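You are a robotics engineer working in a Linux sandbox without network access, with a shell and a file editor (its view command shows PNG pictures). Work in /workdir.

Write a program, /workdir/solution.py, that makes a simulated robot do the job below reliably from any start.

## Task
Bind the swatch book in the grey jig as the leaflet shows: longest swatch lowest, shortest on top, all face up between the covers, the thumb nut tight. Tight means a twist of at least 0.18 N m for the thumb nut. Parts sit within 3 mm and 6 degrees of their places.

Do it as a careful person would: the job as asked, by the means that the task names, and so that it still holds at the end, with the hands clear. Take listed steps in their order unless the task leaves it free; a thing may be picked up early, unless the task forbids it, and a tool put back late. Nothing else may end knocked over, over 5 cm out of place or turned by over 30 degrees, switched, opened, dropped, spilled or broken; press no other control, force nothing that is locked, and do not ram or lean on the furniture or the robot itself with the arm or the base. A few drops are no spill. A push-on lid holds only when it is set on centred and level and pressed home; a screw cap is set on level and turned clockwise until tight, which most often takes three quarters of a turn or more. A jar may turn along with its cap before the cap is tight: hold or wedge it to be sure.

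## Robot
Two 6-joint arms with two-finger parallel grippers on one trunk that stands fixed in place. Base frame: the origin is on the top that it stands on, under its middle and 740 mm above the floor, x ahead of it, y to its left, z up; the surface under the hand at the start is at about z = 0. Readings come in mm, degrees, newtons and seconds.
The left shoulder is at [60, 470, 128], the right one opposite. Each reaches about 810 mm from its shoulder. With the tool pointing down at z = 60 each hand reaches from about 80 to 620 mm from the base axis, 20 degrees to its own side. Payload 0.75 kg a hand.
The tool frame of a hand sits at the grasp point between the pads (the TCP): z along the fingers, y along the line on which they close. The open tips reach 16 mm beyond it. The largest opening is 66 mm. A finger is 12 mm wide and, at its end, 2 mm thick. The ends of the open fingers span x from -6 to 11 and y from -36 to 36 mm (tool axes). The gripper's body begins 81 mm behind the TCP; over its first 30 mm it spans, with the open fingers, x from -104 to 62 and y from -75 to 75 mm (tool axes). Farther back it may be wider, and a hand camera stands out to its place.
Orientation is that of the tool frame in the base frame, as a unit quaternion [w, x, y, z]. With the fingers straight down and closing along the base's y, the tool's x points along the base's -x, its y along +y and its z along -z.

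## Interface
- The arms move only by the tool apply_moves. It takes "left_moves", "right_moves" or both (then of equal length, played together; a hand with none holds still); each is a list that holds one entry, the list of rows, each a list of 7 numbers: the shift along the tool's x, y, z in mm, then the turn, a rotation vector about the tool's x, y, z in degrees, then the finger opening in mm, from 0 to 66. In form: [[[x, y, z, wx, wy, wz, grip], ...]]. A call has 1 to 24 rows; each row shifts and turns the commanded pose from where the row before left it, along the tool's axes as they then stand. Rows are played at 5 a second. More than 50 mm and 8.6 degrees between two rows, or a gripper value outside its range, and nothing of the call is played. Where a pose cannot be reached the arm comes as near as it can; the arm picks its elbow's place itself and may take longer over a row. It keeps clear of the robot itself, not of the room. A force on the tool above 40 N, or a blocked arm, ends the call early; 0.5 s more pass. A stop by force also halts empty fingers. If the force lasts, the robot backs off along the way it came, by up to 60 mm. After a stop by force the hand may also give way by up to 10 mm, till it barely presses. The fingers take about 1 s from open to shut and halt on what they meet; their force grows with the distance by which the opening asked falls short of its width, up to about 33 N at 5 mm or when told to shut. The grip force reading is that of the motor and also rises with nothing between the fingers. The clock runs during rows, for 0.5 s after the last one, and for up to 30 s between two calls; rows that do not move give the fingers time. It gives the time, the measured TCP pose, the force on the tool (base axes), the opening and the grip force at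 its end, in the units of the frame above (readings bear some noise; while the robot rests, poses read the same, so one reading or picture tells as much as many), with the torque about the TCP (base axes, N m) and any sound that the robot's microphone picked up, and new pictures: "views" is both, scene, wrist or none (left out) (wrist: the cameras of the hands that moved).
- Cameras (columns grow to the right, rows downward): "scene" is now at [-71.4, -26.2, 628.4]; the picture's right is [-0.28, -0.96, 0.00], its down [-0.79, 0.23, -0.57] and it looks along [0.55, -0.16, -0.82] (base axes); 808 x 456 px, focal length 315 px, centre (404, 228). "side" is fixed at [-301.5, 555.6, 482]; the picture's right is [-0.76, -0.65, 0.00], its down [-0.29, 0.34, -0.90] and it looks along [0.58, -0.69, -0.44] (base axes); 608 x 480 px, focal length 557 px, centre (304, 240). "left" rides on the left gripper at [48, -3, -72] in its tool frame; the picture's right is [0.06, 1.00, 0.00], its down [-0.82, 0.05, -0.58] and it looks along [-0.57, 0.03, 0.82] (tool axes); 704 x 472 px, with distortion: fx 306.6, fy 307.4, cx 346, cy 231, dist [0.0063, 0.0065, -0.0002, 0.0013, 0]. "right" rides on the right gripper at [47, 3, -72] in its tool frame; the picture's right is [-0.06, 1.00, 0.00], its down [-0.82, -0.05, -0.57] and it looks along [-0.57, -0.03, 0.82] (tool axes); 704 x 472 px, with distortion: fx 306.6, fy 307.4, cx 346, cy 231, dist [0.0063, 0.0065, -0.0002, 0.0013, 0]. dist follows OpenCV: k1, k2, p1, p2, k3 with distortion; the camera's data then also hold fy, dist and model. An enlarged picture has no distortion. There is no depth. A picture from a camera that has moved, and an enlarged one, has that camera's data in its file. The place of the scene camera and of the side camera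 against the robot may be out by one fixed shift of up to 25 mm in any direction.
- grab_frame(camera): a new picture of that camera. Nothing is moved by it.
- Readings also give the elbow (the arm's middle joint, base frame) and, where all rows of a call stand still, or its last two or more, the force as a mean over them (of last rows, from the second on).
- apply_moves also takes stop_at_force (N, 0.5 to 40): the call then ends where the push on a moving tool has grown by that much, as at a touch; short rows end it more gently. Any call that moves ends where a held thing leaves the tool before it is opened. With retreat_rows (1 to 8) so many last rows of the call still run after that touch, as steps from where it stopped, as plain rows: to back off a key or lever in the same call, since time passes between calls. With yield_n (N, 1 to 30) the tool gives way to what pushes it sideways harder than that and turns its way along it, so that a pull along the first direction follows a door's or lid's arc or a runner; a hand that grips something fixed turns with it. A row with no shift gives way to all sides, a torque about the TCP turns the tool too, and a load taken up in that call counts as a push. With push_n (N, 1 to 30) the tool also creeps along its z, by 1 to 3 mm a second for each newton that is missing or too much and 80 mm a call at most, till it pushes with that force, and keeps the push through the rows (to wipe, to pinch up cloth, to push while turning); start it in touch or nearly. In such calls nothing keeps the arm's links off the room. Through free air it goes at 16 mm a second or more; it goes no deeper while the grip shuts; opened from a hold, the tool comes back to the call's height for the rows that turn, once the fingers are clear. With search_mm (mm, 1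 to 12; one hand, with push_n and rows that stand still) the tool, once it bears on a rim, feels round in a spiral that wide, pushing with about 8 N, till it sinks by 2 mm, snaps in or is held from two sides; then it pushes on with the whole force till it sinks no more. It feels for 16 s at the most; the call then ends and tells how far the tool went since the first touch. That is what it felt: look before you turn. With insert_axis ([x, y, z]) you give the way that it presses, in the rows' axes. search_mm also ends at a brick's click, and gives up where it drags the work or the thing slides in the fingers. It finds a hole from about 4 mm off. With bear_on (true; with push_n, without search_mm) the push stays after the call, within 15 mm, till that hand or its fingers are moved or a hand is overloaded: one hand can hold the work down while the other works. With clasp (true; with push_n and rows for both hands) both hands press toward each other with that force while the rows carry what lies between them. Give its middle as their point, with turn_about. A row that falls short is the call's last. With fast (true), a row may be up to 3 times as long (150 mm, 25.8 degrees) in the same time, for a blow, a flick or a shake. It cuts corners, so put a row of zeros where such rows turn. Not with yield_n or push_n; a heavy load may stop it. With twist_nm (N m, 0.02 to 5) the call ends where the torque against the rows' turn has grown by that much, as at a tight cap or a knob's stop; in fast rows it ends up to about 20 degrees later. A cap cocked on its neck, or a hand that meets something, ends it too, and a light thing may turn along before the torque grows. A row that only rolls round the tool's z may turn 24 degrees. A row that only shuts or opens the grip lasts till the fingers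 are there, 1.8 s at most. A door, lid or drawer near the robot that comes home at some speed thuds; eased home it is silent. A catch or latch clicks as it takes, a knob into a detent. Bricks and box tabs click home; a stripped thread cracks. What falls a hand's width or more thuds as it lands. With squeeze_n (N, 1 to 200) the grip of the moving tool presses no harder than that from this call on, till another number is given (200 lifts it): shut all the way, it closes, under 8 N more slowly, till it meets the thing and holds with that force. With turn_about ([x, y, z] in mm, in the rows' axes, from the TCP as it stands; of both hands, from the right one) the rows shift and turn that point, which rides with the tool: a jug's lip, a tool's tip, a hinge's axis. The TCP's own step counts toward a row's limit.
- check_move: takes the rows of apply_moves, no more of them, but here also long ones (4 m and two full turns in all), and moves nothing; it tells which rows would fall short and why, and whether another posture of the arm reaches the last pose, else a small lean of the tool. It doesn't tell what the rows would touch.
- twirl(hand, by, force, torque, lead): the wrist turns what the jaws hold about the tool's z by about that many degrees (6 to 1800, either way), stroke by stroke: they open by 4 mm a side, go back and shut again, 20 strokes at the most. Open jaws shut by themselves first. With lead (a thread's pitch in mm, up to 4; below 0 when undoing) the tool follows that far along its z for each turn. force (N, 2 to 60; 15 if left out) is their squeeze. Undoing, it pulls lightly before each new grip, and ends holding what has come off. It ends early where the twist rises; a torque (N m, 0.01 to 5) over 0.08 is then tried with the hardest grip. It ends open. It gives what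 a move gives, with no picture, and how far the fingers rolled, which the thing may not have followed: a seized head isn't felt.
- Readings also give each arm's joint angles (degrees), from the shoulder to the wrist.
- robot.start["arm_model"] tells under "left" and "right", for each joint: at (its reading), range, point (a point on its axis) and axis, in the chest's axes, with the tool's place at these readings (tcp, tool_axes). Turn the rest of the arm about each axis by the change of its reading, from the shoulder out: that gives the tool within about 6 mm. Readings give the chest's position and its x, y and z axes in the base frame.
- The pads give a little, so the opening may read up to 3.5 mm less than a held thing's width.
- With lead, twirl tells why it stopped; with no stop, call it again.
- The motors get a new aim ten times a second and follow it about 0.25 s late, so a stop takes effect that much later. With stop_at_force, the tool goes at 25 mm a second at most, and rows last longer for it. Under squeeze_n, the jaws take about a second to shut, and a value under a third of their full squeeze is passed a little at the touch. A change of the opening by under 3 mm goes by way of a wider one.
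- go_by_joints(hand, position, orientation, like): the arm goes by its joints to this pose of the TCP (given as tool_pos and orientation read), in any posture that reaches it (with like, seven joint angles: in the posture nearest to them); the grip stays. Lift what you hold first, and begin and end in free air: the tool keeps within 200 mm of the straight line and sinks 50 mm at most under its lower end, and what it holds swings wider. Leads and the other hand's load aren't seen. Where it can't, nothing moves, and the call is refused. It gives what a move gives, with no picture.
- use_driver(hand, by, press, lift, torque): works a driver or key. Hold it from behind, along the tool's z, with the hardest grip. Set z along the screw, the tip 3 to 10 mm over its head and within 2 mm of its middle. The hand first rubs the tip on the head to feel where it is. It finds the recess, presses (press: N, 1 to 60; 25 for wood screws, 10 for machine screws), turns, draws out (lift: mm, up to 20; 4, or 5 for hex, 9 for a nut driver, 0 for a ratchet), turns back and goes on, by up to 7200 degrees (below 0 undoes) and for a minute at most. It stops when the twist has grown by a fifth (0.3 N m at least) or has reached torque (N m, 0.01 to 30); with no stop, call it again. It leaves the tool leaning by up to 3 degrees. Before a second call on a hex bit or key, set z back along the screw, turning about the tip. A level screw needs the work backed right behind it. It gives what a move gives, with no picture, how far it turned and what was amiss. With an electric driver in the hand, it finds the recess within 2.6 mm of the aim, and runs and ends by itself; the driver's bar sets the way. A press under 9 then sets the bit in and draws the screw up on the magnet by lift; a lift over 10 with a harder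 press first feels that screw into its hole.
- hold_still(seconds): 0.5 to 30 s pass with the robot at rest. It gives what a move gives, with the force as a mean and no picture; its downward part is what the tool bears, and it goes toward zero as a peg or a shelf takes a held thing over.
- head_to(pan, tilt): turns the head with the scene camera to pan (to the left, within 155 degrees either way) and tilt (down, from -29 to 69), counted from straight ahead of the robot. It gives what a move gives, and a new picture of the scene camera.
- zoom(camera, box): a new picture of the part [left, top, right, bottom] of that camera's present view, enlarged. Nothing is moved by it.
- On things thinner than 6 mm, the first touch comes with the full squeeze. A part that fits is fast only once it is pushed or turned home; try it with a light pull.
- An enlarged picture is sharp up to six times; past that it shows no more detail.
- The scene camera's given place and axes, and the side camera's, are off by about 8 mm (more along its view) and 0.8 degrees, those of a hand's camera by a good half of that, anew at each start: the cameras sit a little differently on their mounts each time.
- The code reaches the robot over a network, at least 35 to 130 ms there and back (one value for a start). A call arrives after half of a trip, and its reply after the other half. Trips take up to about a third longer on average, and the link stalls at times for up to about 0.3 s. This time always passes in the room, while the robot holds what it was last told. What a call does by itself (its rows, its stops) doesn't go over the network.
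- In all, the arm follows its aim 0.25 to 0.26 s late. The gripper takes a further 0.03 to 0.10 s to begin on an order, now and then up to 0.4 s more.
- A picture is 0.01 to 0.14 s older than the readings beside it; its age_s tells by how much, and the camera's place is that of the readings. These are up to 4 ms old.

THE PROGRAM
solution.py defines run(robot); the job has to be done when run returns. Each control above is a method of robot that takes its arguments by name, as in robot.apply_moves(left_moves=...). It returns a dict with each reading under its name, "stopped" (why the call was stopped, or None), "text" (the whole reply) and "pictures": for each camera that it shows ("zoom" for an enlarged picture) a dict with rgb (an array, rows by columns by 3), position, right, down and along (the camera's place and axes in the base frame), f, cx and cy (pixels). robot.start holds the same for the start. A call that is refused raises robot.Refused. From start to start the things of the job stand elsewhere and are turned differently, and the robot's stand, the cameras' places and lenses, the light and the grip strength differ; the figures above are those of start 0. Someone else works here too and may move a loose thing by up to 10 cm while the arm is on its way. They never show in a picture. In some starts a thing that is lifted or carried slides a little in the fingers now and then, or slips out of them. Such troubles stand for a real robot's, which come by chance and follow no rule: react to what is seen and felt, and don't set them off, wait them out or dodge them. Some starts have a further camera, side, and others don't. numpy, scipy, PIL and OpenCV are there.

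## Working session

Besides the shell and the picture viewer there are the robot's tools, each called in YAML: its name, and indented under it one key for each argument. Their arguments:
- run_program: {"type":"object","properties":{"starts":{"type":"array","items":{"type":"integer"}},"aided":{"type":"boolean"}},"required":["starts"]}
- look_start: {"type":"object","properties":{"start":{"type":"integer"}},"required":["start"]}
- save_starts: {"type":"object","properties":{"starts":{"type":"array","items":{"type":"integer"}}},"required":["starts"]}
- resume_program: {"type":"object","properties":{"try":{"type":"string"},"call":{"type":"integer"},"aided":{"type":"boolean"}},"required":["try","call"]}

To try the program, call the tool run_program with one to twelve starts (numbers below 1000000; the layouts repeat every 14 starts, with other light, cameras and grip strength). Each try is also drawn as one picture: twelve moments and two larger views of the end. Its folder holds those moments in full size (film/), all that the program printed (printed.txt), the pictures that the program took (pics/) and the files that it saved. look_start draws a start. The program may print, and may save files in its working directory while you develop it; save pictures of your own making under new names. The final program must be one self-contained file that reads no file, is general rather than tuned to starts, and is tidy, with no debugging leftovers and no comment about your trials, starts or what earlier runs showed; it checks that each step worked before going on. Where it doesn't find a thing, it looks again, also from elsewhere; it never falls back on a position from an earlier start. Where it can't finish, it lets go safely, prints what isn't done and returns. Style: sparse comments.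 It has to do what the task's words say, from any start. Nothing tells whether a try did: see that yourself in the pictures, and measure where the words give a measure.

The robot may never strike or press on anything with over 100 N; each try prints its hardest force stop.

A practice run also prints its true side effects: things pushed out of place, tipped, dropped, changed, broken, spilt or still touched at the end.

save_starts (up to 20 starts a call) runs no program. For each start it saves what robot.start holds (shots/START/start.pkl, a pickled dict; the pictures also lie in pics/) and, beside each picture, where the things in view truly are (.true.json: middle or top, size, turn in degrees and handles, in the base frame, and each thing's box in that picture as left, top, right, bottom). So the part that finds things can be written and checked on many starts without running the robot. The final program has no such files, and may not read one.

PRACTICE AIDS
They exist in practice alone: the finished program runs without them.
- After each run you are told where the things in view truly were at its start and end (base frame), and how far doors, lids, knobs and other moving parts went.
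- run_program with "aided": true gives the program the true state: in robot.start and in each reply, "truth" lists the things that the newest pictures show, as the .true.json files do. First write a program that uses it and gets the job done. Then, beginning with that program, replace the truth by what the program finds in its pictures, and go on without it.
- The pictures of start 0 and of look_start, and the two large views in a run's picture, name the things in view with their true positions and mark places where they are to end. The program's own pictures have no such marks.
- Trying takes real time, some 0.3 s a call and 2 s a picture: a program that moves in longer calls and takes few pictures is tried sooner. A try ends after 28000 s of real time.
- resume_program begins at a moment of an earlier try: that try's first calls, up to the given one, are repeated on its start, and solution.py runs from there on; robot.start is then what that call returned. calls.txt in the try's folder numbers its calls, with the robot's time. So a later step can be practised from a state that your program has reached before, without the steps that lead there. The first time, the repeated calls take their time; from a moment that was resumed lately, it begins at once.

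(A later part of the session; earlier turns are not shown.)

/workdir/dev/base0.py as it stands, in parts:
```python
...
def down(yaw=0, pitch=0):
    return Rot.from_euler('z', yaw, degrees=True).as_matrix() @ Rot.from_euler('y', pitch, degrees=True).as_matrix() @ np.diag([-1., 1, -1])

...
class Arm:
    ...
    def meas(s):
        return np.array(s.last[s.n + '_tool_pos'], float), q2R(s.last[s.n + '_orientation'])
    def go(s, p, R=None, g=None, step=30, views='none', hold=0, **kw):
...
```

View /workdir/pics/a.png

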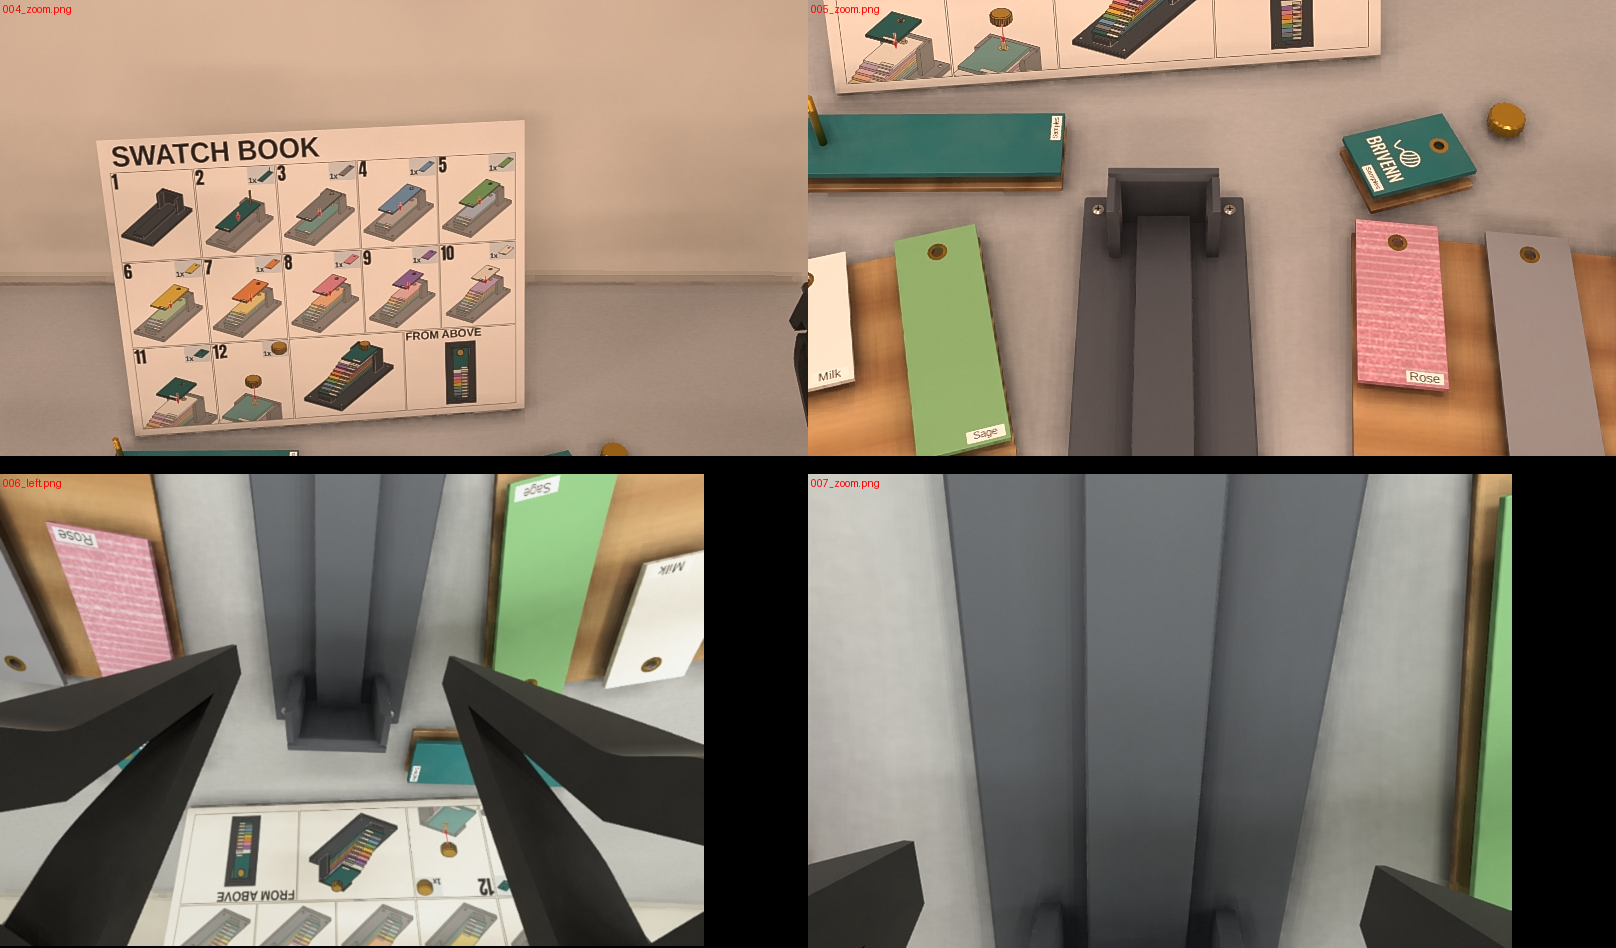

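View /workdir/pics/b.png

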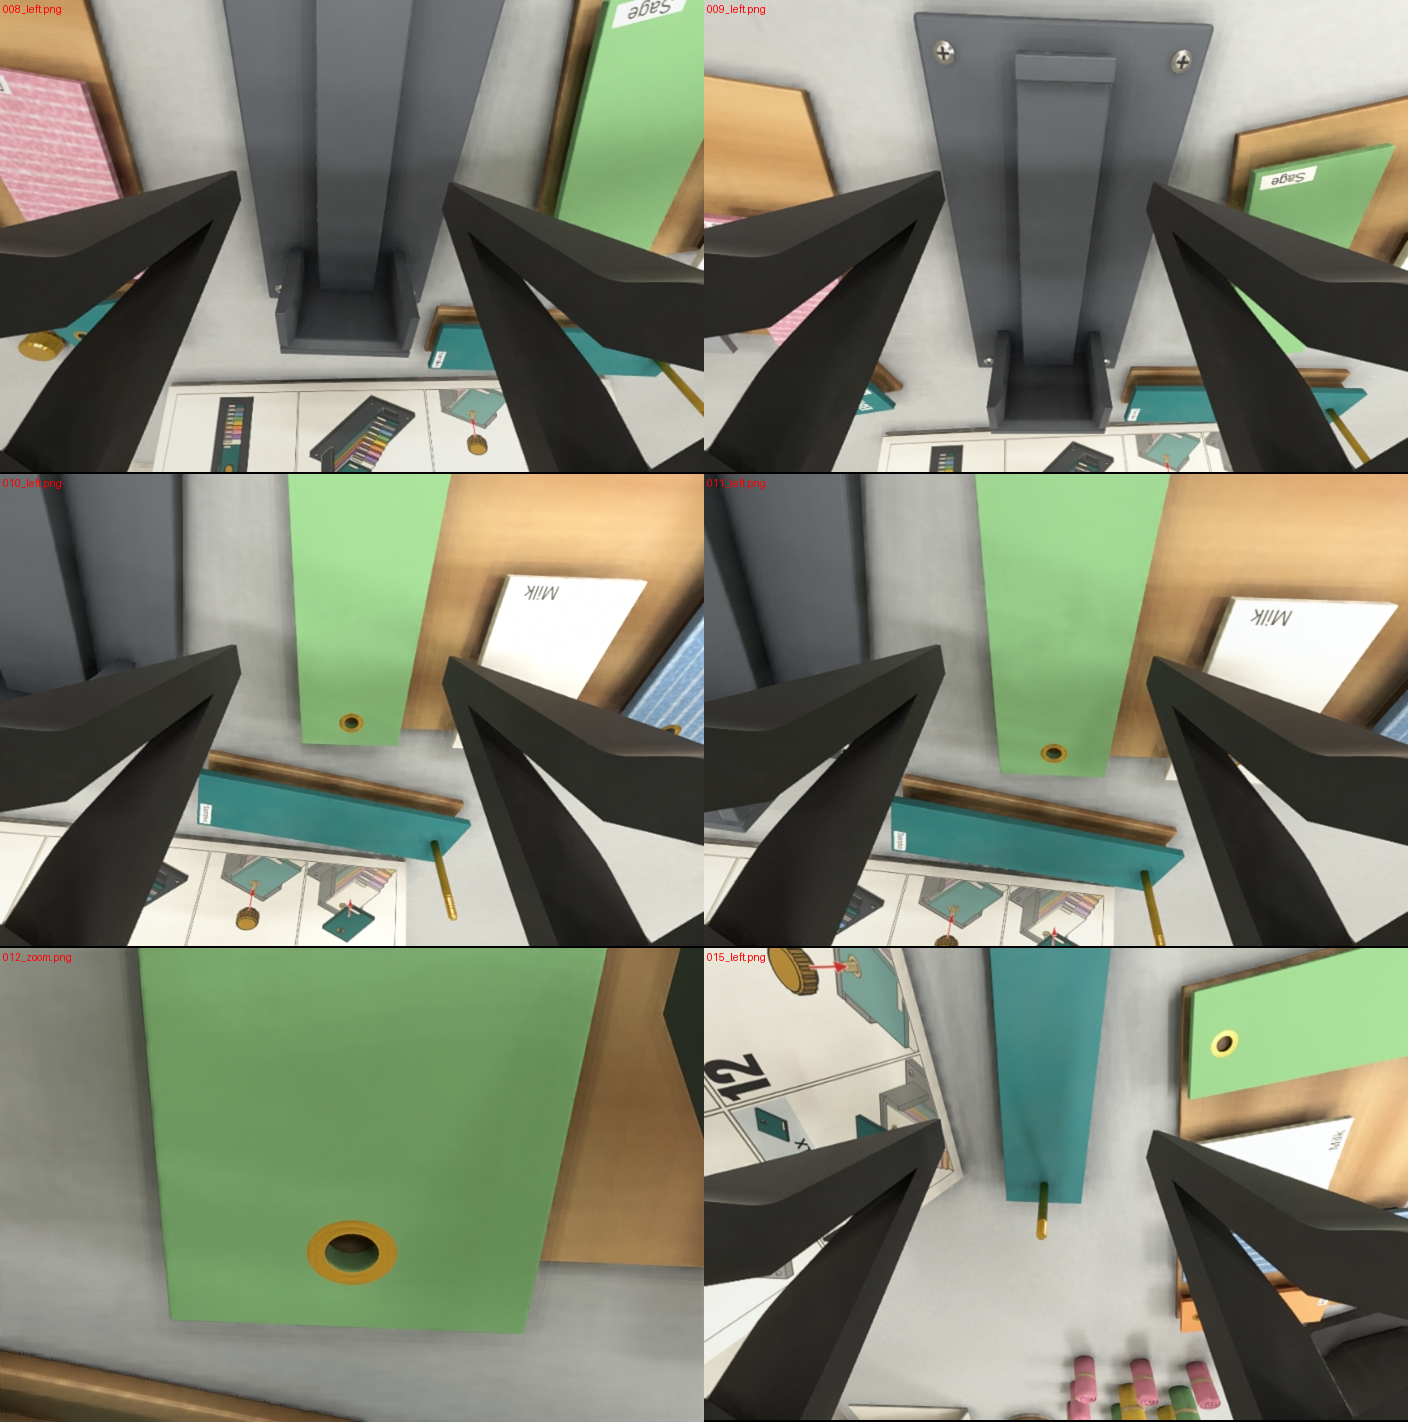

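View /workdir/pics/c.png

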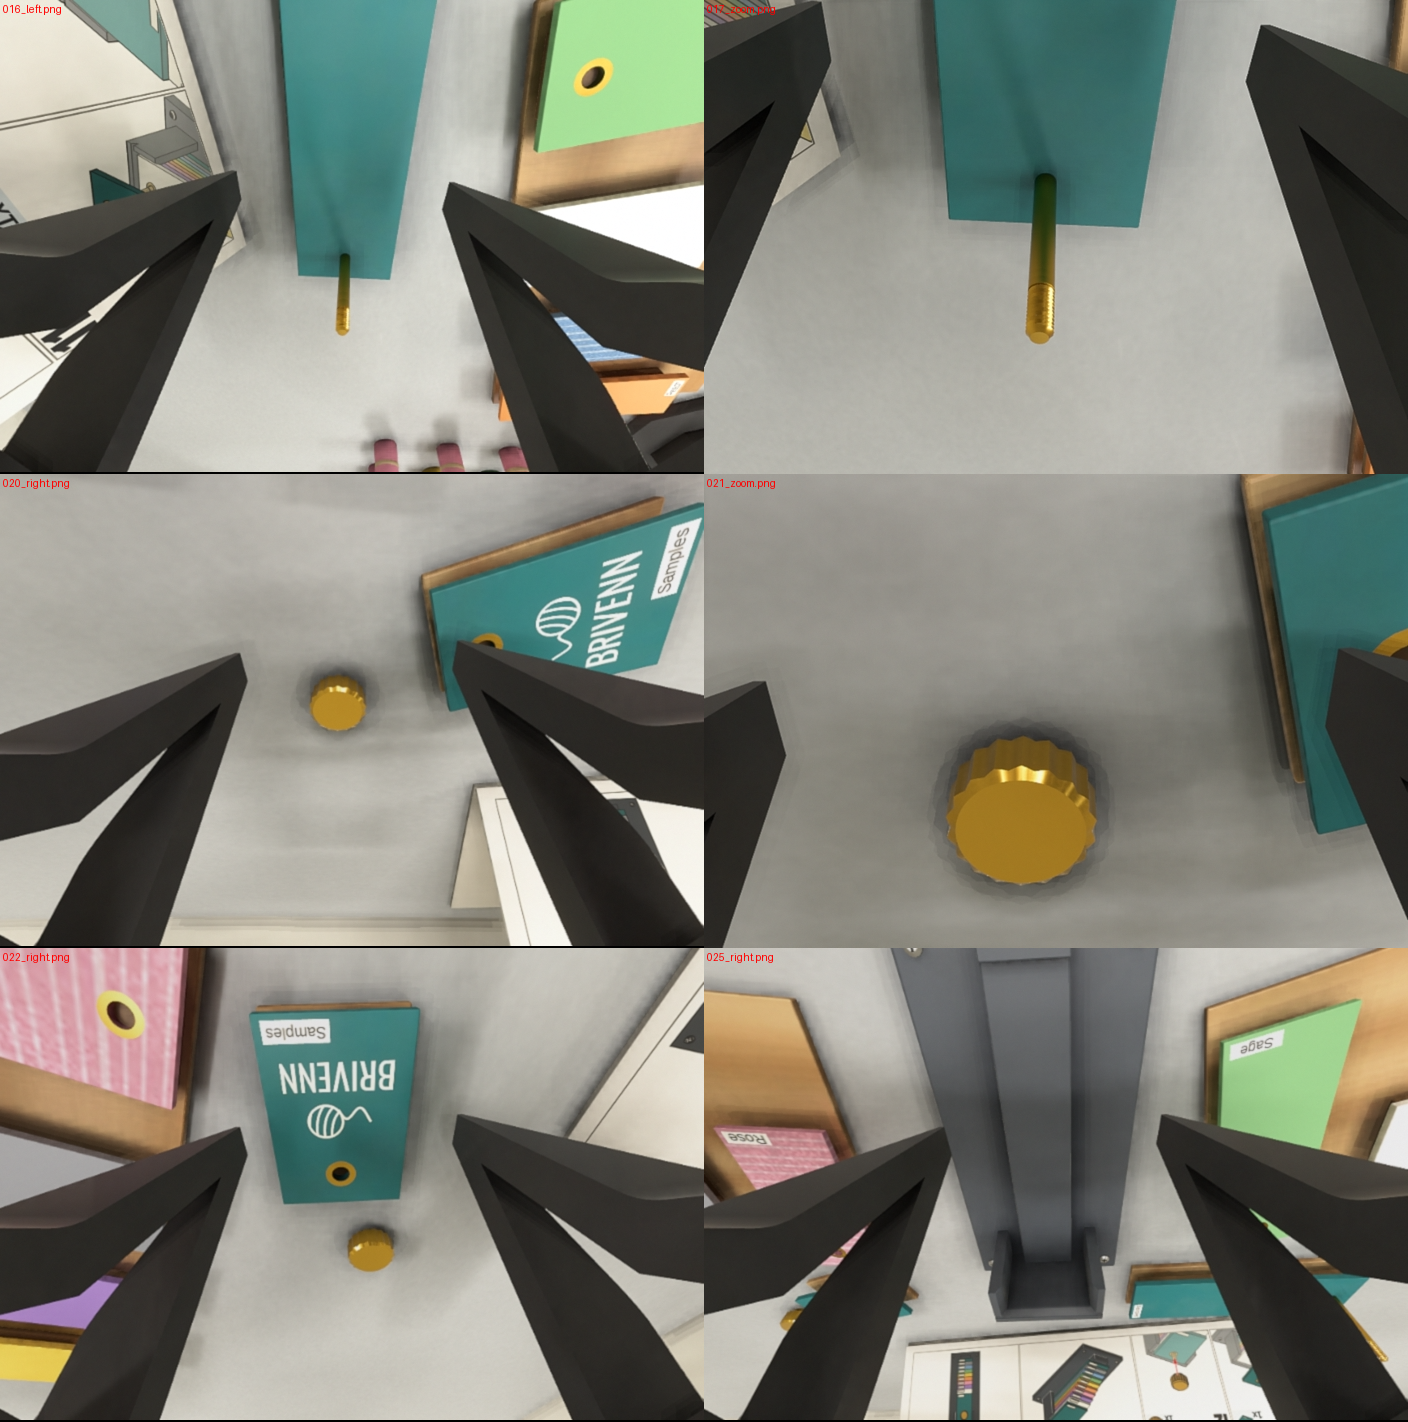

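```bash
cd /workdir; cat > dev/kin0.py <<'EOF'
class Kin:
    def __init__(s, start, name):
        m = start['arm_model'][name]
        s.idx = [0, 1, 3, 4, 5, 6]
        s.q0 = np.array(m['at'])[s.idx]
        s.c = np.array(start['chest position'])
        s.pt = np.array(m['point'])[s.idx] + s.c
        s.ax = np.array(m['axis'])[s.idx]; s.ax /= np.linalg.norm(s.ax, axis=1)[:, None]
        s.p0 = np.array(m['tcp']) + s.c
        u, _, vt = np.linalg.svd(np.array(m['tool_axes']).T)
        s.R0 = u @ vt
    def fk(s, q, jac=False):
        R, t = np.eye(3), np.zeros(3)
        A, P = [], []
        for i in range(6):
            A.append(R @ s.ax[i]); P.append(R @ s.pt[i] + t)
            Ri = Rot.from_rotvec(s.ax[i] * np.radians(q[i] - s.q0[i])).as_matrix()
            t = t + R @ (s.pt[i] - Ri @ s.pt[i]); R = R @ Ri
        p, Rt = R @ s.p0 + t, R @ s.R0
        if not jac: return p, Rt
        J = np.array([np.r_[np.cross(a, p - o) * np.pi / 180, a] for a, o in zip(A, P)]).T
        return p, Rt, J
    def ik(s, p, R, q):
        q = np.array(q, float)
        for _ in range(30):
            pp, RR, J = s.fk(q, True)
            e = np.r_[p - pp, np.degrees(Rot.from_matrix(R @ RR.T).as_rotvec())]
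            dq = np.linalg.solve(J, e)
            q += dq * min(1, 20 / np.abs(dq).max()) if np.abs(dq).max() > 0 else 0
            if np.abs(dq).max() < 1e-4: break
        return q
EOF
cat dev/base0.py dev/kin0.py > solution.py; cat >> solution.py <<'EOF'

def run(robot):
    out = []
    for name, park in (('left', [300, 330, 260]), ('right', [300, -330, 260])):
        A = Arm(robot, name); A.go(park, down())
        out.append(A)
    rec = []
    for A in out:
        K = Kin(robot.start, A.n)
        park = A.p.copy()
        A.go([300, 0, 140], down())
        qm = np.array(A.last[A.n + '_joint angles'])[K.idx]
        q0 = K.ik(A.p, A.R, qm)
        def cmd(q, tag, hold=0):
            p, R = K.fk(q)
            r = A.go(p, R, hold=hold)
            mp, mR = A.meas()
            qr = np.array(r[A.n + '_joint angles'])[K.idx]
            rec.append((A.n, tag, q.copy(), K.ik(mp, mR, qr), qr, r['t'], r[A.n + '_wrist_force'], r[A.n + '_moment']))
        seq = list(np.arange(0, 2.01, .25)) + list(np.arange(1.75, -2.01, -.25)) + list(np.arange(-1.75, 2.01, .25))
        for d in seq:
            cmd(q0 + d * np.array([1, 1, -1, 1, 1, 1]), 'stair')
        for k in range(4): cmd(q0 + 2 * np.array([1, 1, -1, 1, 1, 1]), 'wait', hold=5)
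        for d in [-2, 2, -2, 2, -3, 3, -5, 5, -1, 1, -1.5, 1.5, 0]:
            cmd(q0 + d * np.array([1, 1, -1, 1, 1, 1]), 'jump')
            cmd(q0 + d * np.array([1, 1, -1, 1, 1, 1]), 'jumpw', hold=2)
        A.go(park, down())
    pickle.dump(rec, open('rec.pkl', 'wb'))
EOF
```

```text
(no output)
```

run_program:
  starts: [3,5]
  aided: true

```text
start 3: the program ran to its end; ended at 156 s after 148 calls; force stops 0; side effects: none; picture: runs/003_start3/film.png
truly, at the start (base frame, mm): back cover middle [453.0, 165.0, 43.0], turned 0.0 degrees; grey swatch middle [289.0, -230.0, 18.0], turned -96.0 degrees; blue swatch middle [255.0, 295.0, 18.0], turned -75.0 degrees; green swatch middle [305.0, 132.0, 18.0], turned -75.0 degrees; yellow swatch middle [288.0, -401.0, 18.0], turned -96.0 degrees; orange swatch middle [251.0, 382.0, 18.0], turned -75.0 degrees; pink swatch middle [328.0, -149.0, 18.0], turned -96.0 degrees; purple swatch middle [316.0, -318.0, 18.0], turned -96.0 degrees; white swatch middle [312.0, 222.0, 18.0], turned -75.0 degrees; front cover middle [444.0, -172.0, 19.0], turned -163.0 degrees; thumb nut middle [484.0, -252.0, 8.0], turned 87.0 degrees; card rest middle [285.0, -272.0, 8.0], turned -96.0 degrees; card rest middle [453.0, 165.0, 8.0], turned 0.0 degrees; card rest middle [444.0, -172.0, 8.0], turned -163.0 degrees; card rest middle [266.0, 254.0, 8.0], turned -75.0 degrees; leaflet middle [629.0, 49.0, 133.0], turned -84.0 degrees
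truly, at the end (base frame, mm): back cover middle [453.0, 165.0, 43.0], turned 0.0 degrees; grey swatch middle [289.0, -230.0, 18.0], turned -96.0 degrees; blue swatch middle [255.0, 295.0, 18.0], turned -75.0 degrees; green swatch middle [305.0, 132.0, 18.0], turned -75.0 degrees; yellow swatch middle [288.0, -401.0, 18.0], turned -96.0 degrees; orange swatch middle [251.0, 382.0, 18.0], turned -75.0 degrees; pink swatch middle [328.0, -149.0, 18.0], turned -96.0 degrees; purple swatch middle [316.0, -318.0, 18.0], turned -96.0 degrees; white swatch middle [312.0, 222.0, 18.0], turned -75.0 degrees; front cover middle [444.0, -172.0, 19.0], turned -163.0 degrees; thumb nut middle [484.0, -252.0, 8.0], turned 87.0 degrees; card rest middle [285.0, -272.0, 8.0], turned -96.0 degrees; card rest middle [266.0, 254.0, 8.0], turned -75.0 degrees; rolled sock middle [322.0, 535.0, 22.0], turned -23.0 degrees; rolled sock middle [250.0, 535.0, 22.0], turned -90.0 degrees; card rest middle [444.0, -172.0, 8.0], turned -163.0 degrees
ht t 130.8 cmd [277.15  11.04 132.16] err [ 2.25 -1.24  0.04] rot [-0.29 -0.25  0.38] F [-4.1, -8.4, -1.8] w 66.2 None
right t 132.0 cmd [277.15  11.04 132.16] err [ 2.25 -1.04  0.14] rot [-0.29 -0.25  0.38] F [-2.3, -8.5, -1.6] w 66.2 None
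right t 133.3 cmd [333.04 -18.91 152.2 ] err [ 1.86  2.81 -9.1 ] rot [-0.97  0.66 -0.14] F [4.2, 8.3, 0.6] w 66.2 None
right t 134.4 cmd [333.04 -18.91 152.2 ] err [ 2.16  2.41 -8.7 ] rot [-0.97  0.55 -0.14] F [3.9, 5.6, 0.6] w 66.2 None
right t 135.6 cmd [265.52  16.08 128.33] err [ 2.08 -0.18  0.57] rot [-0.53 -0.51  0.44] F [-3.7, -8.8, -2.0] w 66.2 None
right t 136.8 cmd [265.52  16.08 128.33] err [2.18 0.12 0.77] rot [-0.42 -0.52  0.32] F [-3.6, -7.8, -2.0] w 66.2 None
right t 138.2 cmd [354.1  -33.   160.61] err [  0.5    4.4  -10.31] rot [-0.88  0.71 -0.24] F [4.5, 8.2, 2.4] w 66.2 None
right t 139.4 cmd [354.1  -33.   160.61] err [ 0.3   3.8  -9.81] rot [-0.88  0.71 -0.24] F [5.1, 7.6, 1.3] w 66.2 None
right t 141.0 cmd [241.9   25.15 120.87] err [ 1.6  -1.65 -1.07] rot [-0.33 -0.42  0.14] F [-3.1, -8.1, -2.1] w 66.2 None
right t 142.2 cmd [241.9   25.15 120.87] err [ 1.6  -1.25 -0.67] rot [-0.44 -0.42  0.14] F [-3.6, -8.5, -0.9] w 66.2 None
right t 143.4 cmd [311.19  -6.   144.01] err [ 2.91  2.7  -8.61] rot [-0.87  0.44 -0.33] F [4.5, 9.5, 1.7] w 66.2 None
right t 144.6 cmd [311.19  -6.   144.01] err [ 3.01  2.5  -8.71] rot [-0.98  0.44 -0.34] F [3.7, 8.1, 0.6] w 66.2 None
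right t 145.4 cmd [288.65   5.68 136.05] err [ 2.45 -0.18  1.15] rot [-0.45 -0.19  0.31] F [-3.4, -7.4, -2.2] w 66.2 None
right t 146.6 cmd [288.65   5.68 136.05] err [2.25 0.12 1.25] rot [-0.45 -0.19  0.31] F [-3.1, -8.0, -2.1] w 66.2 None
right t 147.6 cmd [316.72  -9.11 146.04] err [ 0.88  3.01 -9.04] rot [-1.05  0.43 -0.34] F [4.6, 9.1, 0.6] w 66.2 None
right t 148.8 cmd [316.72  -9.11 146.04] err [ 0.98  2.91 -8.94] rot [-0.94  0.43 -0.45] F [4.7, 7.9, 1.4] w 66.2 None
right t 149.7 cmd [282.92   8.4  134.1 ] err [ 2.38 -1.1   0.6 ] rot [-0.2  -0.28  0.4 ] F [-3.5, -7.4, -1.9] w 66.2 None
right t 150.9 cmd [282.92   8.4  134.1 ] err [ 2.48 -0.6   0.4 ] rot [-0.2  -0.28  0.29] F [-3.5, -6.5, -2.3] w 66.2 None
right t 151.7 cmd [300.   0. 140.] err [ 0.2  3.  -9.7] rot [-0.92  0.46 -0.34] F [3.8, 10.0, 1.0] w 66.2 None
right t 152.9 cmd [300.   0. 140.] err [ 0.6  2.8 -9.6] rot [-0.92  0.46 -0.34] F [3.9, 8.6, 0.7] w 66.2 None
right t 155.9 cmd [ 300. -330.  260.] err [ 1.8  2.9 -1.9] rot [ 0.46  0.   -0.23] F [2.8, 1.6, 1.8] w 66.2 None

start 5: the program ran to its end; ended at 151 s after 148 calls; force stops 0; side effects: none; picture: runs/003_start5/film.png
truly, at the start (base frame, mm): back cover middle [450.0, 98.0, 43.0], turned 3.0 degrees; grey swatch middle [231.0, -291.0, 18.0], turned -81.0 degrees; blue swatch middle [283.0, 261.0, 18.0], turned -102.0 degrees; green swatch middle [254.0, 93.0, 18.0], turned -102.0 degrees; yellow swatch middle [276.0, -456.0, 18.0], turned -81.0 degrees; orange swatch middle [317.0, 340.0, 18.0], turned -102.0 degrees; pink swatch middle [247.0, -203.0, 18.0], turned -81.0 degrees; purple swatch middle [280.0, -369.0, 18.0], turned -81.0 degrees; white swatch middle [301.0, 170.0, 18.0], turned -102.0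 degrees; front cover middle [433.0, -193.0, 19.0], turned 144.0 degrees; thumb nut middle [424.0, -359.0, 8.0], turned -99.0 degrees; card rest middle [450.0, 98.0, 8.0], turned 3.0 degrees; card rest middle [274.0, 219.0, 8.0], turned -102.0 degrees; card rest middle [433.0, -193.0, 8.0], turned 144.0 degrees; card rest middle [238.0, -333.0, 8.0], turned -81.0 degrees; leaflet middle [609.0, -66.0, 133.0], turned -89.0 degrees
truly, at the end (base frame, mm): back cover middle [450.0, 98.0, 43.0], turned 3.0 degrees; grey swatch middle [231.0, -291.0, 18.0], turned -81.0 degrees; blue swatch middle [283.0, 261.0, 18.0], turned -102.0 degrees; green swatch middle [254.0, 93.0, 18.0], turned -102.0 degrees; yellow swatch middle [276.0, -456.0, 18.0], turned -81.0 degrees; orange swatch middle [317.0, 340.0, 18.0], turned -102.0 degrees; pink swatch middle [247.0, -203.0, 18.0], turned -81.0 degrees; purple swatch middle [280.0, -369.0, 18.0], turned -81.0 degrees; white swatch middle [301.0, 170.0, 18.0], turned -102.0 degrees; front cover middle [433.0, -193.0, 19.0], turned 144.0 degrees; thumb nut middle [424.0, -359.0, 8.0], turned -99.0 degrees; card rest middle [238.0, -333.0, 8.0], turned -81.0 degrees; card rest middle [274.0, 219.0, 8.0], turned -102.0 degrees; rolled sock middle [322.0, 485.0, 22.0], turned -23.0 degrees; rolled sock middle [250.0, 485.0, 22.0], turned -90.0 degrees; rolled sock middle [394.0, 485.0, 22.0], turned 44.0 degrees
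126.2 cmd [277.15  11.05 132.17] err [ 1.45 -1.95 -0.17] rot [-0.63 -0.36  0.16] F [-3.8, -8.6, -2.3] w 66.0 None
right t 127.3 cmd [277.15  11.05 132.17] err [ 1.45 -1.65 -0.17] rot [-0.64 -0.37  0.04] F [-4.0, -8.7, -1.9] w 66.0 None
right t 128.5 cmd [333.04 -18.91 152.19] err [ 0.06  1.71 -9.39] rot [-1.09  0.55 -0.14] F [5.0, 9.1, 1.6] w 66.0 None
right t 129.6 cmd [333.04 -18.91 152.19] err [ 0.06  1.51 -9.39] rot [-1.09  0.55 -0.14] F [4.9, 9.0, 1.5] w 66.0 None
right t 130.8 cmd [265.52  16.08 128.34] err [ 3.18 -2.28  0.06] rot [-0.54 -0.63  0.09] F [-2.3, -8.8, -1.4] w 66.0 None
right t 131.9 cmd [265.52  16.08 128.34] err [ 2.98 -1.98  0.26] rot [-0.43 -0.52 -0.03] F [-3.1, -9.3, -2.2] w 66.0 None
right t 133.4 cmd [354.11 -33.01 160.6 ] err [ 1.29  2.41 -9.9 ] rot [-1.12  0.82 -0.14] F [5.7, 8.4, 1.6] w 66.0 None
right t 134.5 cmd [354.11 -33.01 160.6 ] err [ 1.69  1.91 -9.2 ] rot [-1.12  0.58 -0.14] F [4.7, 8.0, 2.2] w 66.0 None
right t 136.1 cmd [241.9   25.15 120.88] err [ 2.6  -1.45 -0.18] rot [-0.33 -0.65  0.02] F [-2.9, -9.9, -2.2] w 66.0 None
right t 137.2 cmd [241.9   25.15 120.88] err [ 2.5  -1.05 -0.08] rot [-0.22 -0.54  0.01] F [-3.7, -8.9, -2.6] w 66.0 None
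right t 138.4 cmd [311.19  -6.   144.01] err [  0.11   2.2  -10.31] rot [-1.1   0.55 -0.22] F [4.7, 7.9, 1.0] w 66.0 None
right t 139.5 cmd [311.19  -6.   144.01] err [  0.31   2.1  -10.11] rot [-1.1   0.55 -0.11] F [3.0, 5.8, 0.7] w 66.0 None
right t 140.2 cmd [288.65   5.68 136.05] err [ 2.85 -1.68 -0.15] rot [-0.46 -0.31 -0.03] F [-3.5, -7.4, -2.1] w 66.0 None
right t 141.4 cmd [288.65   5.68 136.05] err [ 2.35 -1.28 -0.15] rot [-0.46 -0.31 -0.03] F [-3.1, -6.5, -1.6] w 66.0 None
right t 142.3 cmd [316.72  -9.11 146.03] err [ 0.38  2.91 -9.33] rot [-0.94  0.43 -0.34] F [4.7, 8.8, 1.2] w 66.0 None
right t 143.5 cmd [316.72  -9.11 146.03] err [ 0.38  2.81 -9.23] rot [-0.94  0.43 -0.22] F [4.0, 8.2, 1.0] w 66.0 None
right t 144.5 cmd [282.92   8.4  134.1 ] err [ 1.98 -1.4  -0.2 ] rot [-0.55 -0.51 -0.05] F [-3.3, -6.4, -1.0] w 66.0 None
right t 145.7 cmd [282.92   8.4  134.1 ] err [ 1.68 -0.9  -0.2 ] rot [-0.44 -0.4  -0.05] F [-2.9, -6.3, -0.6] w 66.0 None
right t 146.4 cmd [300.   0. 140.] err [-0.4  2.9 -6. ] rot [-0.92  0.34 -0.11] F [3.0, 6.5, 0.8] w 66.0 None
right t 147.6 cmd [300.   0. 140.] err [ 0.1  3.  -7.7] rot [-0.92  0.34 -0.23] F [4.0, 7.1, 0.3] w 66.0 None
right t 150.5 cmd [ 300. -330.  260.] err [2.7 3.3 0.9] rot [ 0.34  0.   -0.23] F [2.5, 2.1, 1.9] w 66.0 None
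```

```bash
cd /workdir; python3 -c "
import pickle,numpy as np
np.set_printoptions(precision=2,suppress=True,linewidth=200,sign=' ',floatmode='fixed')
rec=pickle.load(open('runs/003_start3/rec.pkl','rb'))
q0=rec[0][2]
sg=np.array([1,1,-1,1,1,1])
for n,tag,qc,qm,qr,t,F,M in rec:
    if n=='left': print(tag.ljust(5),'%5.2f'%(qc-q0)[0],'pos',(qm-q0)*sg,'err',(qm-qc)*sg,'%.1f'%t, np.abs(qm-qr).max().round(2))
"
```

```text
stair  0.00 pos [ 0.13 -0.26 -0.22 -0.31  0.15 -0.11] err [ 0.13 -0.26 -0.22 -0.31  0.15 -0.11] 7.8 0.06
stair  0.25 pos [ 0.31 -0.05  0.08 -0.36  0.34  0.29] err [ 0.06 -0.30 -0.17 -0.61  0.09  0.04] 8.6 0.15
stair  0.50 pos [ 0.33  0.59  0.96  0.15  1.09  0.34] err [-0.17  0.09  0.46 -0.35  0.59 -0.16] 9.4 0.1
stair  0.75 pos [ 0.58  0.58  0.98  0.21  1.02  0.59] err [-0.17 -0.17  0.23 -0.54  0.27 -0.16] 10.2 0.15
stair  1.00 pos [ 0.85  1.02  1.26  0.52  1.51  0.87] err [-0.15  0.02  0.26 -0.48  0.51 -0.13] 11.0 0.13
stair  1.25 pos [ 1.07  1.05  1.33  0.68  1.50  0.98] err [-0.18 -0.20  0.08 -0.57  0.25 -0.27] 11.8 0.13
stair  1.50 pos [ 1.33  1.64  1.93  1.10  1.96  1.27] err [-0.17  0.14  0.43 -0.40  0.46 -0.23] 12.6 0.05
stair  1.75 pos [ 1.76  1.74  2.28  1.06  2.05  1.70] err [ 0.01 -0.01  0.53 -0.69  0.30 -0.05] 13.4 0.04
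stair  2.00 pos [ 1.96  1.86  2.16  1.33  2.06  1.91] err [-0.04 -0.14  0.16 -0.67  0.06 -0.09] 14.2 0.13
stair  1.75 pos [ 1.97  1.98  2.40  1.38  2.07  1.93] err [ 0.22  0.23  0.65 -0.37  0.32  0.18] 14.9 0.08
stair  1.50 pos [ 1.87  1.88  2.18  1.06  1.82  1.81] err [ 0.37  0.38  0.68 -0.44  0.32  0.31] 15.7 0.16
stair  1.25 pos [ 1.70  2.05  2.05  0.80  1.52  1.62] err [ 0.45  0.80  0.80 -0.45  0.27  0.37] 16.5 0.14
stair  1.00 pos [ 1.32  2.03  2.04  0.89  1.58  1.24] err [ 0.32  1.03  1.04 -0.11  0.58  0.24] 17.3 0.2
stair  0.75 pos [ 1.13  2.03  1.27  0.53  0.77  1.03] err [ 0.38  1.28  0.52 -0.22  0.02  0.28] 18.1 0.19
stair  0.50 pos [ 0.68  1.96  1.18  0.52  0.76  0.58] err [ 0.18  1.46  0.68  0.02  0.26  0.08] 18.9 0.23
stair  0.25 pos [ 0.52  1.84  1.00  0.26  0.70  0.53] err [ 0.27  1.59  0.75  0.01  0.45  0.28] 19.7 0.1
stair  0.00 pos [ 0.20  1.21  0.47  0.05  0.18  0.20] err [ 0.20  1.21  0.47  0.05  0.18  0.20] 20.5 0.12
stair -0.25 pos [ 0.06  1.17  0.36 -0.32  0.06 -0.06] err [ 0.31  1.42  0.61 -0.07  0.31  0.19] 21.3 0.12
stair -0.50 pos [-0.16  1.05  0.40 -0.73  0.00 -0.28] err [ 0.34  1.55  0.90 -0.23  0.50  0.22] 22.3 0.15
stair -0.75 pos [-0.43  0.65  0.06 -0.93 -0.30 -0.56] err [ 0.32  1.40  0.81 -0.18  0.45  0.19] 23.1 0.21
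stair -1.00 pos [-0.73  0.42 -0.21 -1.13 -0.46 -0.86] err [ 0.27  1.42  0.79 -0.13  0.54  0.14] 24.1 0.09
stair -1.25 pos [-0.90  0.25 -0.36 -1.44 -0.59 -1.04] err [ 0.35  1.50  0.89 -0.19  0.66  0.21] 24.8 0.09
stair -1.50 pos [-1.30 -0.29 -1.10 -1.47 -1.47 -1.31] err [ 0.20  1.21  0.40  0.03  0.03  0.19] 25.6 0.07
stair -1.75 pos [-1.51 -0.41 -1.07 -1.77 -1.49 -1.52] err [ 0.24  1.34  0.68 -0.02  0.26  0.23] 26.4 0.19
stair -2.00 pos [-1.76 -0.76 -1.58 -2.01 -1.92 -1.76] err [ 0.24  1.24  0.42 -0.01  0.08  0.24] 27.2 0.08
stair -1.75 pos [-1.74 -0.91 -1.89 -2.11 -2.13 -1.74] err [ 0.01  0.84 -0.14 -0.36 -0.38  0.01] 28.0 0.07
stair -1.50 pos [-1.73 -0.87 -1.79 -1.66 -1.70 -1.73] err [-0.23  0.63 -0.29 -0.16 -0.20 -0.23] 28.8 0.11
stair -1.25 pos [-1.37 -0.92 -0.95 -1.47 -0.69 -1.40] err [-0.12  0.33  0.30 -0.22  0.56 -0.15] 29.6 0.07
stair -1.00 pos [-1.03 -0.84 -0.67 -1.47 -0.48 -1.07] err [-0.03  0.16  0.33 -0.47  0.52 -0.07] 30.4 0.18
stair -0.75 pos [-0.85 -0.87 -0.75 -1.26 -0.68 -0.88] err [-0.10 -0.12 -0.00 -0.51  0.07 -0.13] 31.2 0.03
stair -0.50 pos [-0.62 -0.51 -0.16 -0.81 -0.07 -0.64] err [-0.12 -0.01  0.34 -0.31  0.43 -0.14] 32.2 0.06
stair -0.25 pos [-0.27 -0.58 -0.30 -0.61 -0.29 -0.40] err [-0.02 -0.33 -0.05 -0.36 -0.04 -0.15] 33.1 0.17
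stair  0.00 pos [-0.07 -0.43 -0.08 -0.46 -0.01 -0.08] err [-0.07 -0.43 -0.08 -0.46 -0.01 -0.08] 33.9 0.08
stair  0.25 pos [ 0.06 -0.13 -0.01 -0.15  0.18  0.05] err [-0.19 -0.38 -0.26 -0.40 -0.07 -0.20] 34.6 0.15
stair  0.50 pos [ 0.28  0.26  0.28  0.20  0.64  0.29] err [-0.22 -0.24 -0.22 -0.30  0.14 -0.21] 35.4 0.14
stair  0.75 pos [ 0.58  0.31  0.37  0.21  0.68  0.59] err [-0.17 -0.44 -0.38 -0.54 -0.07 -0.16] 36.2 0.19
stair  1.00 pos [ 0.67  0.90  1.14  0.67  1.47  0.70] err [-0.33 -0.10  0.14 -0.33  0.47 -0.30] 37.0 0.2
stair  1.25 pos [ 1.09  0.89  0.97  0.68  1.05  1.11] err [-0.16 -0.36 -0.28 -0.57 -0.20 -0.14] 37.8 0.04
stair  1.50 pos [ 1.30  1.46  1.66  1.00  1.83  1.23] err [-0.20 -0.04  0.16 -0.50  0.33 -0.27] 38.6 0.14
stair  1.75 pos [ 1.52  1.59  1.74  1.47  1.86  1.47] err [-0.23 -0.16 -0.01 -0.28  0.11 -0.28] 39.4 0.09
stair  2.00 pos [ 1.99  1.82  1.94  1.43  1.93  1.94] err [-0.01 -0.18 -0.06 -0.57 -0.07 -0.06] 40.2 0.12
wait   2.00 pos [ 2.00  1.87  2.02  1.43  1.96  1.95] err [ 0.00 -0.13  0.02 -0.57 -0.04 -0.05] 42.0 0.04
wait   2.00 pos [ 2.02  1.88  2.02  1.43  1.95  1.97] err [ 0.02 -0.12  0.02 -0.57 -0.05 -0.03] 43.8 0.05
wait   2.00 pos [ 2.02  1.91  2.07  1.43  1.97  1.97] err [ 0.02 -0.09  0.07 -0.57 -0.03 -0.03] 45.6 0.05
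wait   2.00 pos [ 2.04  1.92  2.08  1.43  1.96  1.99] err [ 0.04 -0.08  0.08 -0.57 -0.04 -0.01] 47.4 0.07
jump  -2.00 pos [-2.01 -0.36 -0.58 -1.90 -1.28 -1.92] err [-0.01  1.64  1.42  0.10  0.72  0.08] 48.3 0.06
jumpw -2.00 pos [-2.02 -0.60 -1.05 -2.20 -1.68 -2.04] err [-0.02  1.40  0.95 -0.20  0.32 -0.04] 49.5 0.1
jump   2.00 pos [ 1.97  2.13  2.72  1.54  2.71  1.72] err [-0.03  0.13  0.72 -0.46  0.71 -0.28] 50.5 0.12
jumpw  2.00 pos [ 1.93  2.22  2.88  1.75  2.87  1.69] err [-0.07  0.22  0.88 -0.25  0.87 -0.31] 51.7 0.13
jump  -2.00 pos [-1.91 -0.53 -0.96 -2.22 -1.39 -1.47] err [ 0.09  1.47  1.04 -0.22  0.61  0.53] 52.7 0.11
jumpw -2.00 pos [-1.92 -0.54 -0.98 -2.22 -1.40 -1.49] err [ 0.08  1.46  1.02 -0.22  0.60  0.51] 53.9 0.12
jump   2.00 pos [ 2.14  1.33  0.86  1.44  1.60  1.73] err [ 0.14 -0.67 -1.14 -0.56 -0.40 -0.27] 54.9 0.12
jumpw  2.00 pos [ 2.13  1.54  1.25  1.49  1.93  1.62] err [ 0.13 -0.46 -0.75 -0.51 -0.07 -0.38] 56.1 0.15
jump  -3.00 pos [-2.88 -1.60 -2.14 -2.91 -2.61 -2.76] err [ 0.12  1.40  0.86  0.09  0.39  0.24] 57.3 0.11
jumpw -3.00 pos [-2.87 -1.84 -2.59 -2.95 -2.98 -2.85] err [ 0.13  1.16  0.41  0.05  0.02  0.15] 58.5 0.07
jump   3.00 pos [ 2.92  2.97  3.15  2.48  3.06  2.48] err [-0.08 -0.03  0.15 -0.52  0.06 -0.52] 59.6 0.08
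jumpw  3.00 pos [ 2.93  3.05  3.30  2.48  3.12  2.61] err [-0.07  0.05  0.30 -0.52  0.12 -0.39] 60.8 0.09
jump  -5.00 pos [-5.07 -3.74 -4.26 -4.82 -4.48 -4.87] err [-0.07  1.26  0.74  0.18  0.52  0.13] 62.2 0.09
jumpw -5.00 pos [-5.10 -3.85 -4.43 -4.76 -4.64 -4.89] err [-0.10  1.15  0.57  0.24  0.36  0.11] 63.4 0.18
jump   5.00 pos [ 4.93  5.00  5.22  4.61  5.34  4.47] err [-0.07 -0.00  0.22 -0.39  0.34 -0.53] 65.0 0.08
jumpw  5.00 pos [ 4.92  4.94  5.17  4.65  5.24  4.58] err [-0.08 -0.06  0.17 -0.35  0.24 -0.42] 66.2 0.14
jump  -1.00 pos [-0.79  0.64  0.01 -1.08 -0.55 -0.46] err [ 0.21  1.64  1.01 -0.08  0.45  0.54] 67.4 0.06
jumpw -1.00 pos [-0.80  0.62  0.02 -1.08 -0.52 -0.48] err [ 0.20  1.62  1.02 -0.08  0.48  0.52] 68.6 0.09
jump   1.00 pos [ 1.23  0.78  0.71  0.42  0.91  0.78] err [ 0.23 -0.22 -0.29 -0.58 -0.09 -0.22] 69.4 0.13
jumpw  1.00 pos [ 1.23  0.96  0.92  0.62  0.77  1.03] err [ 0.23 -0.04 -0.08 -0.38 -0.23  0.03] 70.6 0.11
jump  -1.50 pos [-1.21 -0.47 -1.37 -1.67 -1.66 -1.10] err [ 0.29  1.03  0.13 -0.17 -0.16  0.40] 71.6 0.09
jumpw -1.50 pos [-1.20 -0.65 -1.68 -1.67 -1.80 -1.20] err [ 0.30  0.85 -0.18 -0.17 -0.30  0.30] 72.8 0.07
jump   1.50 pos [ 1.49  1.08  0.91  1.15  1.15  1.18] err [-0.01 -0.42 -0.59 -0.35 -0.35 -0.32] 73.8 0.04
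jumpw  1.50 pos [ 1.47  1.17  1.09  1.25  1.29  1.17] err [-0.03 -0.33 -0.41 -0.25 -0.21 -0.33] 74.9 0.09
jump   0.00 pos [ 0.27  1.18  0.30 -0.05 -0.01  0.72] err [ 0.27  1.18  0.30 -0.05 -0.01  0.72] 75.7 0.16
jumpw  0.00 pos [ 0.23  1.13  0.27 -0.05  0.01  0.69] err [ 0.23  1.13  0.27 -0.05  0.01  0.69] 76.9 0.22
```

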